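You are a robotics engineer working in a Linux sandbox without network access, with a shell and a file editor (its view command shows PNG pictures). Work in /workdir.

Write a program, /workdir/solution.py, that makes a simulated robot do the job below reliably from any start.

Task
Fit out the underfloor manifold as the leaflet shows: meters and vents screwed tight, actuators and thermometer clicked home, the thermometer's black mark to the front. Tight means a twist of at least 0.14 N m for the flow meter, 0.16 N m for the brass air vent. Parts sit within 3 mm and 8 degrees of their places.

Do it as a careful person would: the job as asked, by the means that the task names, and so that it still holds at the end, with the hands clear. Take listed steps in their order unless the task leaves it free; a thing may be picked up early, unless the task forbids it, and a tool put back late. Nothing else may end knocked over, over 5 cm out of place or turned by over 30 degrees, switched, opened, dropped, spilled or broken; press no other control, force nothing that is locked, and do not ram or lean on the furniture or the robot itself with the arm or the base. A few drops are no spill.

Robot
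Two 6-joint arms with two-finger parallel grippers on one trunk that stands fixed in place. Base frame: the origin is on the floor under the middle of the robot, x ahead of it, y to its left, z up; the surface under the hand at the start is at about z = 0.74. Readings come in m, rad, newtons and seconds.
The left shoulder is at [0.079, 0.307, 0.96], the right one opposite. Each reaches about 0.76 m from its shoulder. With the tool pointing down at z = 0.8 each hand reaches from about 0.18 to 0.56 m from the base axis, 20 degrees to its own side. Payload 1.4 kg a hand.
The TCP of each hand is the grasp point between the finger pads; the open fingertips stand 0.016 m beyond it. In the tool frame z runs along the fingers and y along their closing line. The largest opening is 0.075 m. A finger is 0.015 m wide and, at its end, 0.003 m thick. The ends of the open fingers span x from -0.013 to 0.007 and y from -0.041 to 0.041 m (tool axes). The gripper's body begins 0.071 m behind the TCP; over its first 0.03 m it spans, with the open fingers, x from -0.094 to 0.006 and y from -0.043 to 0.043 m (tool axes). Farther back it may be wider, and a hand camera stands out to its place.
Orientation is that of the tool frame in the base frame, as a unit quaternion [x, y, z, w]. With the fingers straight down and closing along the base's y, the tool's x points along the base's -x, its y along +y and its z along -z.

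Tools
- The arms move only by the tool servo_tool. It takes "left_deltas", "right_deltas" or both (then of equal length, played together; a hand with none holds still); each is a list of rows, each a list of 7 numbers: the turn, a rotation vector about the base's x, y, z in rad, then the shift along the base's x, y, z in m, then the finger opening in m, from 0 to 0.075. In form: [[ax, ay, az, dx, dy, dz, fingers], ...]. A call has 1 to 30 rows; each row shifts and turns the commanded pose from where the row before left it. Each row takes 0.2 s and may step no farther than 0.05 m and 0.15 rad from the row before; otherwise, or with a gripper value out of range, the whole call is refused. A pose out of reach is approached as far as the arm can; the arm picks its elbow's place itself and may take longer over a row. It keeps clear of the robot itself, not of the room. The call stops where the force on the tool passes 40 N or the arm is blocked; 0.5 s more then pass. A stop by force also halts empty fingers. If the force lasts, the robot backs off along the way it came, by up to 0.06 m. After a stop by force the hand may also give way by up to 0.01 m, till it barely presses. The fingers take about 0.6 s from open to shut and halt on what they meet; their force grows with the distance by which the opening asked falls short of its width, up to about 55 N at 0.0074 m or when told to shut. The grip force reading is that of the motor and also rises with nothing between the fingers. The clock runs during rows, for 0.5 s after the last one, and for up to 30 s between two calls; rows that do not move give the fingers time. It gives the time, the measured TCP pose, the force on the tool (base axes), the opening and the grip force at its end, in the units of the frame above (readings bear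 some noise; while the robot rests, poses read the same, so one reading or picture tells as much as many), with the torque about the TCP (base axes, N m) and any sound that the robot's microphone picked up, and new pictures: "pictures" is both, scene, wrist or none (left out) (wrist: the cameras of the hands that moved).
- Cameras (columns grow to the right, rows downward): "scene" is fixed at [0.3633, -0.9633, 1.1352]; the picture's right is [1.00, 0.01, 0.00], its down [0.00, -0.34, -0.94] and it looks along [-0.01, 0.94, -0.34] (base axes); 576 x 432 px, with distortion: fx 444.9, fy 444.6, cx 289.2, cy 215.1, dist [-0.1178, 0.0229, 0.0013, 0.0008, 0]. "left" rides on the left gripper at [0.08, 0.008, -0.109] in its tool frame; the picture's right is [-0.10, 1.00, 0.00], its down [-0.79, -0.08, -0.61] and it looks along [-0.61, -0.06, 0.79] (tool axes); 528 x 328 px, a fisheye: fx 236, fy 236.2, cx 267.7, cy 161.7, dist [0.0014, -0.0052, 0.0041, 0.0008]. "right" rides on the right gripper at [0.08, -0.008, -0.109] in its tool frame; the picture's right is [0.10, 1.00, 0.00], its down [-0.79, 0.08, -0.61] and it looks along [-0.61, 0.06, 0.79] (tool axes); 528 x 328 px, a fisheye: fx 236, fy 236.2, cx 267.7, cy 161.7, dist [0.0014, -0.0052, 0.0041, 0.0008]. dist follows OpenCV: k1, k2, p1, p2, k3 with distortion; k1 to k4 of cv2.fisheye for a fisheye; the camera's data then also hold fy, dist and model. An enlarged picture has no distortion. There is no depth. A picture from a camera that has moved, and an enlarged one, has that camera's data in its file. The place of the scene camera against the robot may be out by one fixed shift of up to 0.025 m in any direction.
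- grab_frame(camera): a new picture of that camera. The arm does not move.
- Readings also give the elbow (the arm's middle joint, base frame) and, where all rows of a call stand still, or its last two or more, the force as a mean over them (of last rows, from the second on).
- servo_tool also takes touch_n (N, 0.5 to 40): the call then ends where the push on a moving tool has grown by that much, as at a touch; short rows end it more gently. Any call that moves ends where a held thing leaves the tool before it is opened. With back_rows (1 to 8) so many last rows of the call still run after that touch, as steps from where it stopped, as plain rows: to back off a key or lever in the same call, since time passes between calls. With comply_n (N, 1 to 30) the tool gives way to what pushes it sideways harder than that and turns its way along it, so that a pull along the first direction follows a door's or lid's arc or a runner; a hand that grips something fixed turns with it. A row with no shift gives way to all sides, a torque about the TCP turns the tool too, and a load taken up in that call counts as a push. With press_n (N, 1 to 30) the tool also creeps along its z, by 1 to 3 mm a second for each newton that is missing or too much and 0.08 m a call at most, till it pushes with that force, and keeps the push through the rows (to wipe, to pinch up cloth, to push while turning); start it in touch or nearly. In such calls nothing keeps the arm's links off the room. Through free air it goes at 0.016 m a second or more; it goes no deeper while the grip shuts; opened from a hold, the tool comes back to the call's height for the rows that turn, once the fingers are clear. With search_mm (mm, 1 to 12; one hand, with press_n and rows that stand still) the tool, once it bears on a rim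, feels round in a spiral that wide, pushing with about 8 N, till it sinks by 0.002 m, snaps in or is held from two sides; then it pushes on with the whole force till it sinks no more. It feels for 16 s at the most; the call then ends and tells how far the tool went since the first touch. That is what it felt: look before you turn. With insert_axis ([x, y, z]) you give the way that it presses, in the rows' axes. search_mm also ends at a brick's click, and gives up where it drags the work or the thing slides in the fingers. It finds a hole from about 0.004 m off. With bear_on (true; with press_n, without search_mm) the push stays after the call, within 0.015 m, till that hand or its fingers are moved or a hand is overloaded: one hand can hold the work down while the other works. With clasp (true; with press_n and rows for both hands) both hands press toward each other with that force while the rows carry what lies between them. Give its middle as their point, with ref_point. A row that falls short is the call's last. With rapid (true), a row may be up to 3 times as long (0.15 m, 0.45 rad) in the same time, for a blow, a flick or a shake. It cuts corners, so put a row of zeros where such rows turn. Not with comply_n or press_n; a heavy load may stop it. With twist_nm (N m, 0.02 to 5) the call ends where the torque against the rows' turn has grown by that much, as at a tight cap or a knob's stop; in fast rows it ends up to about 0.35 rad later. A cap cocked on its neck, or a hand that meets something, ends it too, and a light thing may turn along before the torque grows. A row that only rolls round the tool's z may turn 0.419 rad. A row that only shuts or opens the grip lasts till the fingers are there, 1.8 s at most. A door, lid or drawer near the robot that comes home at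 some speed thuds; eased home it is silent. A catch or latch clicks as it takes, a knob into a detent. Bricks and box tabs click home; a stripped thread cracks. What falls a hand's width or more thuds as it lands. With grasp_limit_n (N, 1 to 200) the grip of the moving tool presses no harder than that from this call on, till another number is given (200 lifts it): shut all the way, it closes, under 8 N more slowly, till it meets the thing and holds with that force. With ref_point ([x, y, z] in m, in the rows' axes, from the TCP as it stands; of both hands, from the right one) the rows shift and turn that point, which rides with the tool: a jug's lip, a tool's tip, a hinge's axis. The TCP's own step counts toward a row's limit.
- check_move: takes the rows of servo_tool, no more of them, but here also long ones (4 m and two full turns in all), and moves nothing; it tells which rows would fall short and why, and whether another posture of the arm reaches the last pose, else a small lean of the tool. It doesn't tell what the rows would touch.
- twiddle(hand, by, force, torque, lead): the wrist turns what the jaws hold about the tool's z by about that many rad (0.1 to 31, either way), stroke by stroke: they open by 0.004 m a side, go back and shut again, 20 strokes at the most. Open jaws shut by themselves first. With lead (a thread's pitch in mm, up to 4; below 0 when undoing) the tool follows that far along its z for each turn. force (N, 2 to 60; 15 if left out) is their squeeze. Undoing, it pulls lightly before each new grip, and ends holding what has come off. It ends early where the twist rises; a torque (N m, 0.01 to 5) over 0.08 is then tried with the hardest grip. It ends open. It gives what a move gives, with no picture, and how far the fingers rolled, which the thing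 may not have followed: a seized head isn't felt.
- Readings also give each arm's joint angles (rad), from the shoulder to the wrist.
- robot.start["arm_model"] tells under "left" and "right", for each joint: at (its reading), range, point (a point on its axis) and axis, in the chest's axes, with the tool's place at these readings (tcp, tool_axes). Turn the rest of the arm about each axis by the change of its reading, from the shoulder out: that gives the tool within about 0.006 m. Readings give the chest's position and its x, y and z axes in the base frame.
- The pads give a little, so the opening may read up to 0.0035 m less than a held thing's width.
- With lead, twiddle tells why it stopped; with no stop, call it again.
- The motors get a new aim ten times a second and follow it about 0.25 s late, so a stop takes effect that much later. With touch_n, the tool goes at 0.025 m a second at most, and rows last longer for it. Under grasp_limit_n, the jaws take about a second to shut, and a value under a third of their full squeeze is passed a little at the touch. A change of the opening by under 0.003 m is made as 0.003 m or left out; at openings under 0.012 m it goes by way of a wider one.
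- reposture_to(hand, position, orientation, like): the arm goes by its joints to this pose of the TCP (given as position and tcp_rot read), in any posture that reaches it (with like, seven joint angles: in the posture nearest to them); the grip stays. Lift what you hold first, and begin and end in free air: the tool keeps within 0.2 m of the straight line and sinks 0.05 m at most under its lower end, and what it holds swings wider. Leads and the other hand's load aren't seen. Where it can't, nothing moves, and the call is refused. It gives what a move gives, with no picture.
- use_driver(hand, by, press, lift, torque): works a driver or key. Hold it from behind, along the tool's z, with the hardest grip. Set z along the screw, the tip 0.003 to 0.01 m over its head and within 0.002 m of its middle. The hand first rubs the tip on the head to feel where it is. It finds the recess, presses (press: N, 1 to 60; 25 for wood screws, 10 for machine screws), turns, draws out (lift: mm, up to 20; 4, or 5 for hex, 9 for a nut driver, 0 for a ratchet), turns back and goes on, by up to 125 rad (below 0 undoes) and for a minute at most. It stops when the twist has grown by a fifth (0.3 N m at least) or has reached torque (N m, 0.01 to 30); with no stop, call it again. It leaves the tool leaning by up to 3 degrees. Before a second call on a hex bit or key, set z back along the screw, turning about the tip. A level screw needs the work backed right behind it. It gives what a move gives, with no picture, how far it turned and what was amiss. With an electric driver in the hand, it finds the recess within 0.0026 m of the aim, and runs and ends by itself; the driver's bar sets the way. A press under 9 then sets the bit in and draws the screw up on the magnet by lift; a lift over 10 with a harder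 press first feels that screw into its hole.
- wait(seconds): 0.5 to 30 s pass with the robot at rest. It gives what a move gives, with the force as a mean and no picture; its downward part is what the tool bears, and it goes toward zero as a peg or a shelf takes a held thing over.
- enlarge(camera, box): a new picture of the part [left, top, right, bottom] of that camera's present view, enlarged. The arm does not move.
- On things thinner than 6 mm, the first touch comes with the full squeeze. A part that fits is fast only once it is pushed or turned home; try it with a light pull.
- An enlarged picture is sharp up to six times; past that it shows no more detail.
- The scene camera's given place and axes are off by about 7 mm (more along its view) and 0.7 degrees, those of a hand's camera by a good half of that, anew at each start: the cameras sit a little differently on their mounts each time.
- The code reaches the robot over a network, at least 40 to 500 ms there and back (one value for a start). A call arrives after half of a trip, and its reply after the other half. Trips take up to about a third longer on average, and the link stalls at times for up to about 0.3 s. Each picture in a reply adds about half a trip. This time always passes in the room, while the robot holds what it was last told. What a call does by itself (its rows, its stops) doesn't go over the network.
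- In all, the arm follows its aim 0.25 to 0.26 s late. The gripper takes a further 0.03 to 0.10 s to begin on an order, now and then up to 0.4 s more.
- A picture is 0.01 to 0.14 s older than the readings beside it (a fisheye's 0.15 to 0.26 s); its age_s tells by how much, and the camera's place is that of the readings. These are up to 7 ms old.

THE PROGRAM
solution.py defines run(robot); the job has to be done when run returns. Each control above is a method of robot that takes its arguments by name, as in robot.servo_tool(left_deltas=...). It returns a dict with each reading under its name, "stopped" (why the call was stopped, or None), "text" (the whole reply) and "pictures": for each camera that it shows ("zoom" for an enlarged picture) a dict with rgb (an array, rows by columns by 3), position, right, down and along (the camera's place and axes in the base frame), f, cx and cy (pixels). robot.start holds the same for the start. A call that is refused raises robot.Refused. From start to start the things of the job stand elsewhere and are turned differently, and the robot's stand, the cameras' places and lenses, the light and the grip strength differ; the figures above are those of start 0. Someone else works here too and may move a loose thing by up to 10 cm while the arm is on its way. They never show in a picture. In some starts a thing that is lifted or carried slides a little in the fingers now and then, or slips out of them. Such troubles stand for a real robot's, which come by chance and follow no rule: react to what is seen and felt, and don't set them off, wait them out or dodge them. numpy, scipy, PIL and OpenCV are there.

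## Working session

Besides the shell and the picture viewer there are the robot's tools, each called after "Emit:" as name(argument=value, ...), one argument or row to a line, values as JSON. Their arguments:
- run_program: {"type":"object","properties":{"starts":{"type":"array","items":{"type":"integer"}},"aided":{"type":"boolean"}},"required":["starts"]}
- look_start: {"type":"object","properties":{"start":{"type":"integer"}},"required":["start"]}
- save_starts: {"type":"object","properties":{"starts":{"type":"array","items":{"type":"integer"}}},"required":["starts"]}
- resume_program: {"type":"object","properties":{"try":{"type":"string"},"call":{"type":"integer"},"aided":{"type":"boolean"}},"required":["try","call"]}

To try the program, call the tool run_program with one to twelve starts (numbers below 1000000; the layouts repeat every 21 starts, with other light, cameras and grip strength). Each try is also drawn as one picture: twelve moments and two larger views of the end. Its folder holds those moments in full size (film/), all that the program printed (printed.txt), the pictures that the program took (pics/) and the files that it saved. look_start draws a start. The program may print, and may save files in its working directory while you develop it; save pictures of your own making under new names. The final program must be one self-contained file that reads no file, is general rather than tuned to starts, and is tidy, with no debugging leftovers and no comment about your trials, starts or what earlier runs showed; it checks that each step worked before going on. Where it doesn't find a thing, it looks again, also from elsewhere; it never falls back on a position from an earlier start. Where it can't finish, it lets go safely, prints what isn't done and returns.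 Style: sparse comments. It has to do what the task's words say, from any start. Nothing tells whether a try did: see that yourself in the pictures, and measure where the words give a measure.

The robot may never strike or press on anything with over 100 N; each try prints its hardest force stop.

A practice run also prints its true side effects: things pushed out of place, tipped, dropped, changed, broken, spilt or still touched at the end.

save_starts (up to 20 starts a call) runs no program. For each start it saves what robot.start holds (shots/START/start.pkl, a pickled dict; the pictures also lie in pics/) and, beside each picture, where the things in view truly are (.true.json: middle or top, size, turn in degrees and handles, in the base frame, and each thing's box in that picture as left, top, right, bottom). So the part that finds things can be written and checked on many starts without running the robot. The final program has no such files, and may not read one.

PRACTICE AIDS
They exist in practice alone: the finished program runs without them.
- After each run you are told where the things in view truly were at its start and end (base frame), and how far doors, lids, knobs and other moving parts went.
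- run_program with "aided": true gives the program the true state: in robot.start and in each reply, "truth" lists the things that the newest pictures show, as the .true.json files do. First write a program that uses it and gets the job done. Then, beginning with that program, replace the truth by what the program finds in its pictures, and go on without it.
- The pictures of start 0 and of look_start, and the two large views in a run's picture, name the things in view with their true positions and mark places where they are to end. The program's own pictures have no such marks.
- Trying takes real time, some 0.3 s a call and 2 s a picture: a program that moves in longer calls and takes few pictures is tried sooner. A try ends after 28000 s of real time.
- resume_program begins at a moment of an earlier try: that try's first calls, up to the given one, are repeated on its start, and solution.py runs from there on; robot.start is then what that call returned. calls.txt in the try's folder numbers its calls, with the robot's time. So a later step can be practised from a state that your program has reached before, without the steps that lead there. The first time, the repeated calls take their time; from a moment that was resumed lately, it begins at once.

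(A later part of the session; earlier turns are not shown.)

View /workdir/pics/end037_0.png

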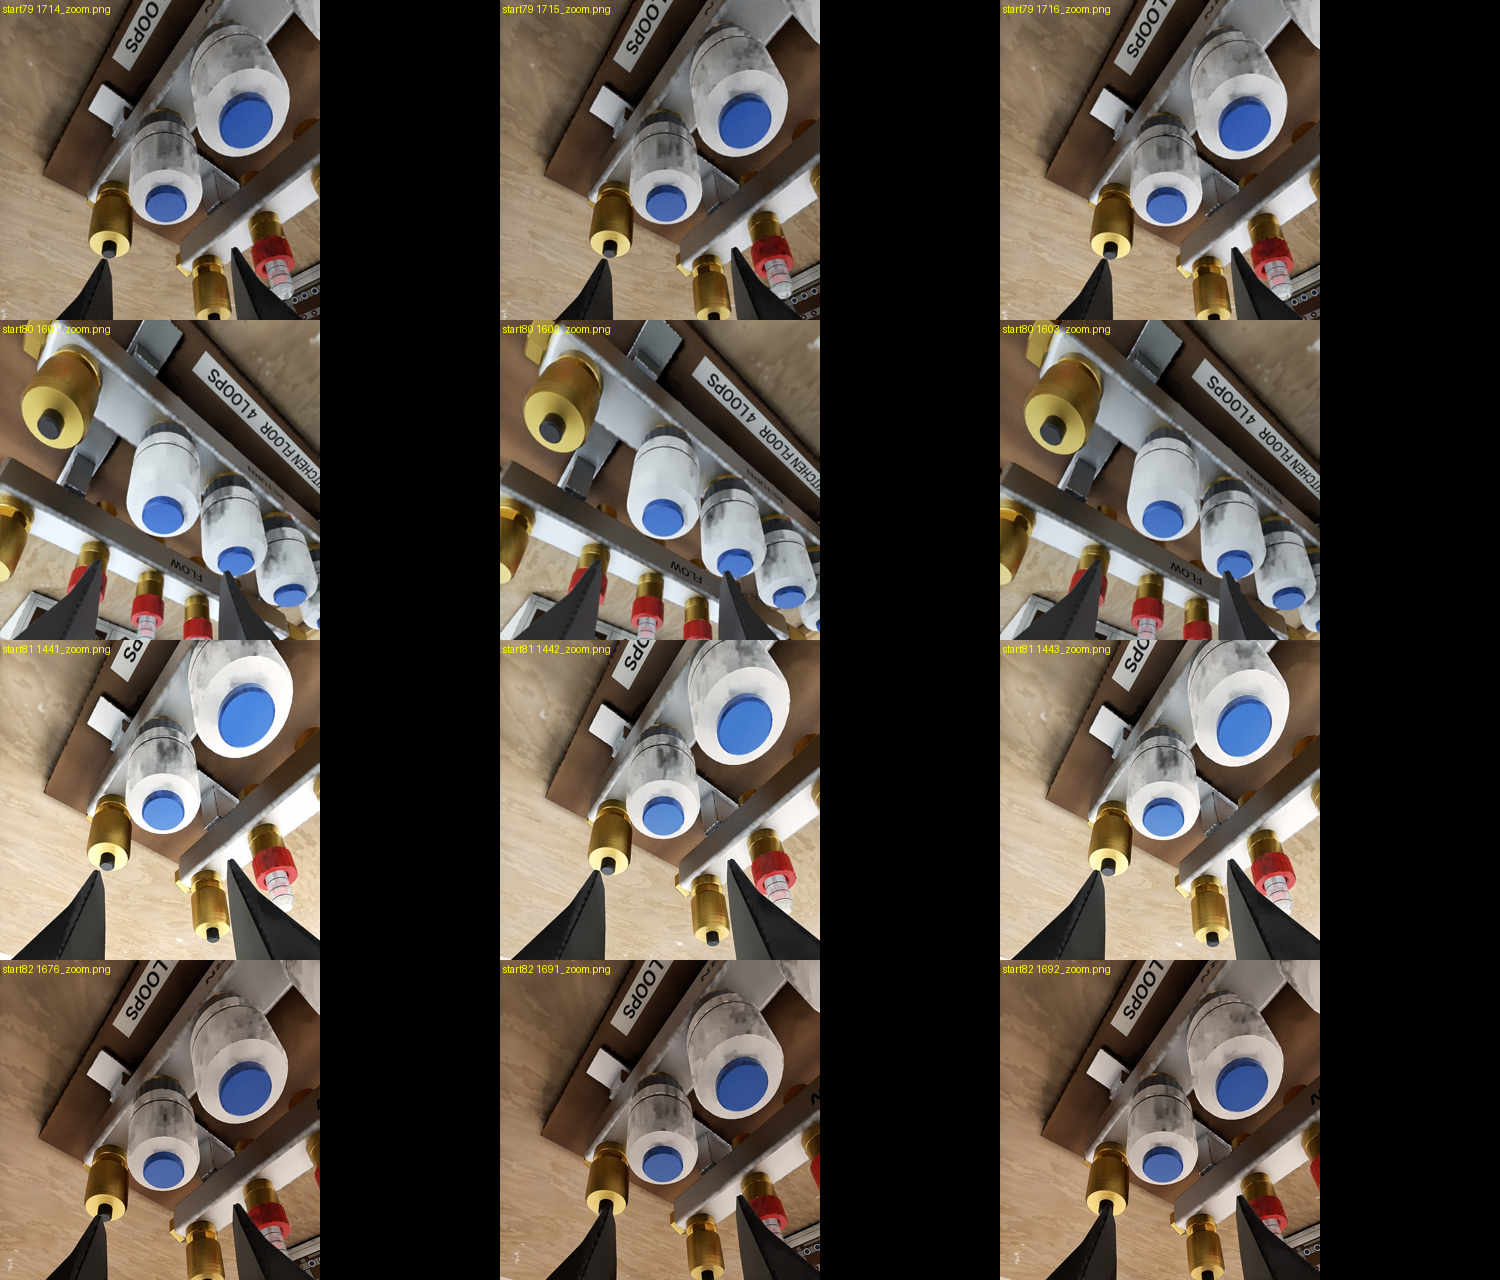

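View /workdir/pics/end037_1.png

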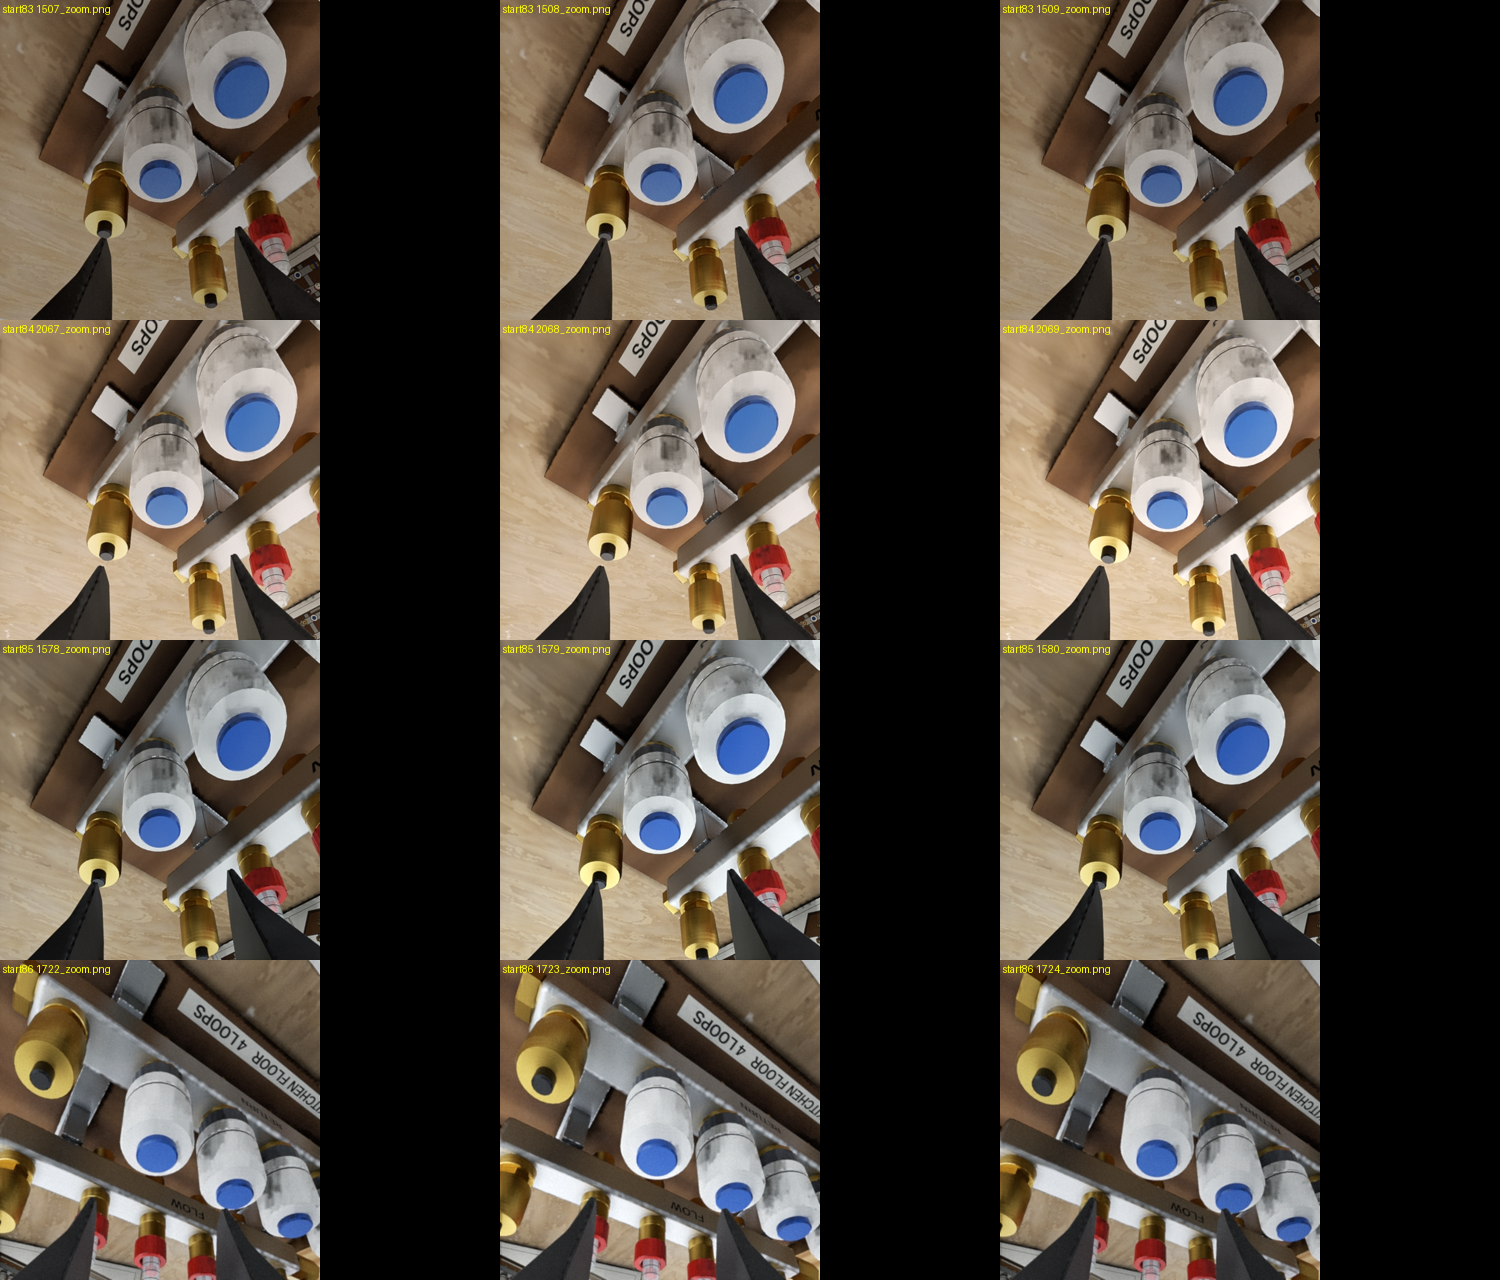

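View /workdir/pics/end037_2.png

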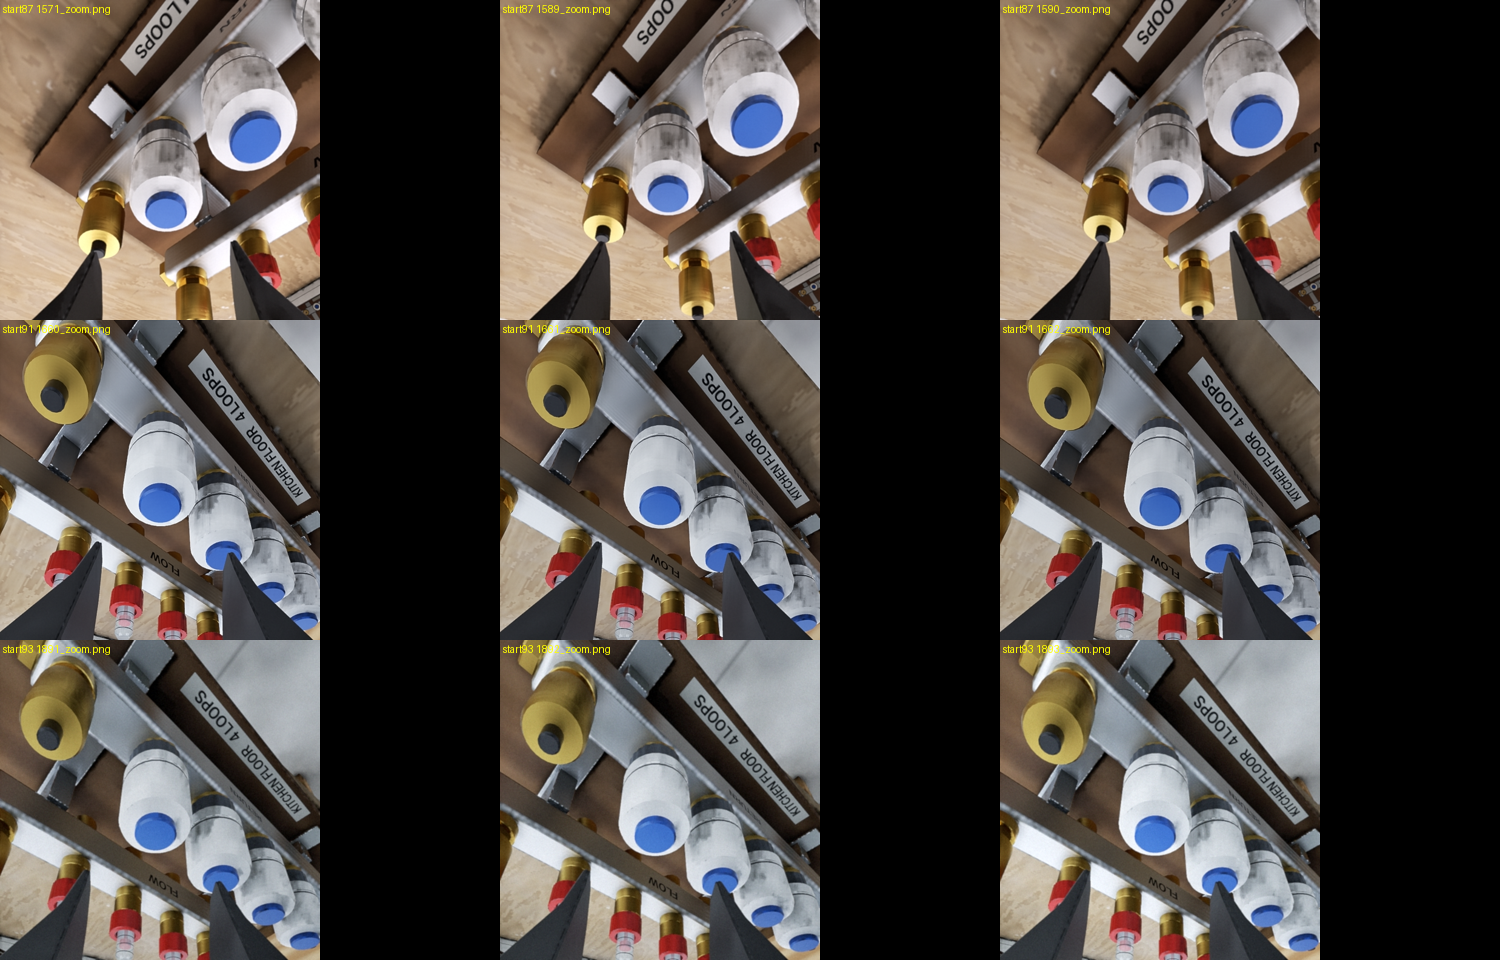

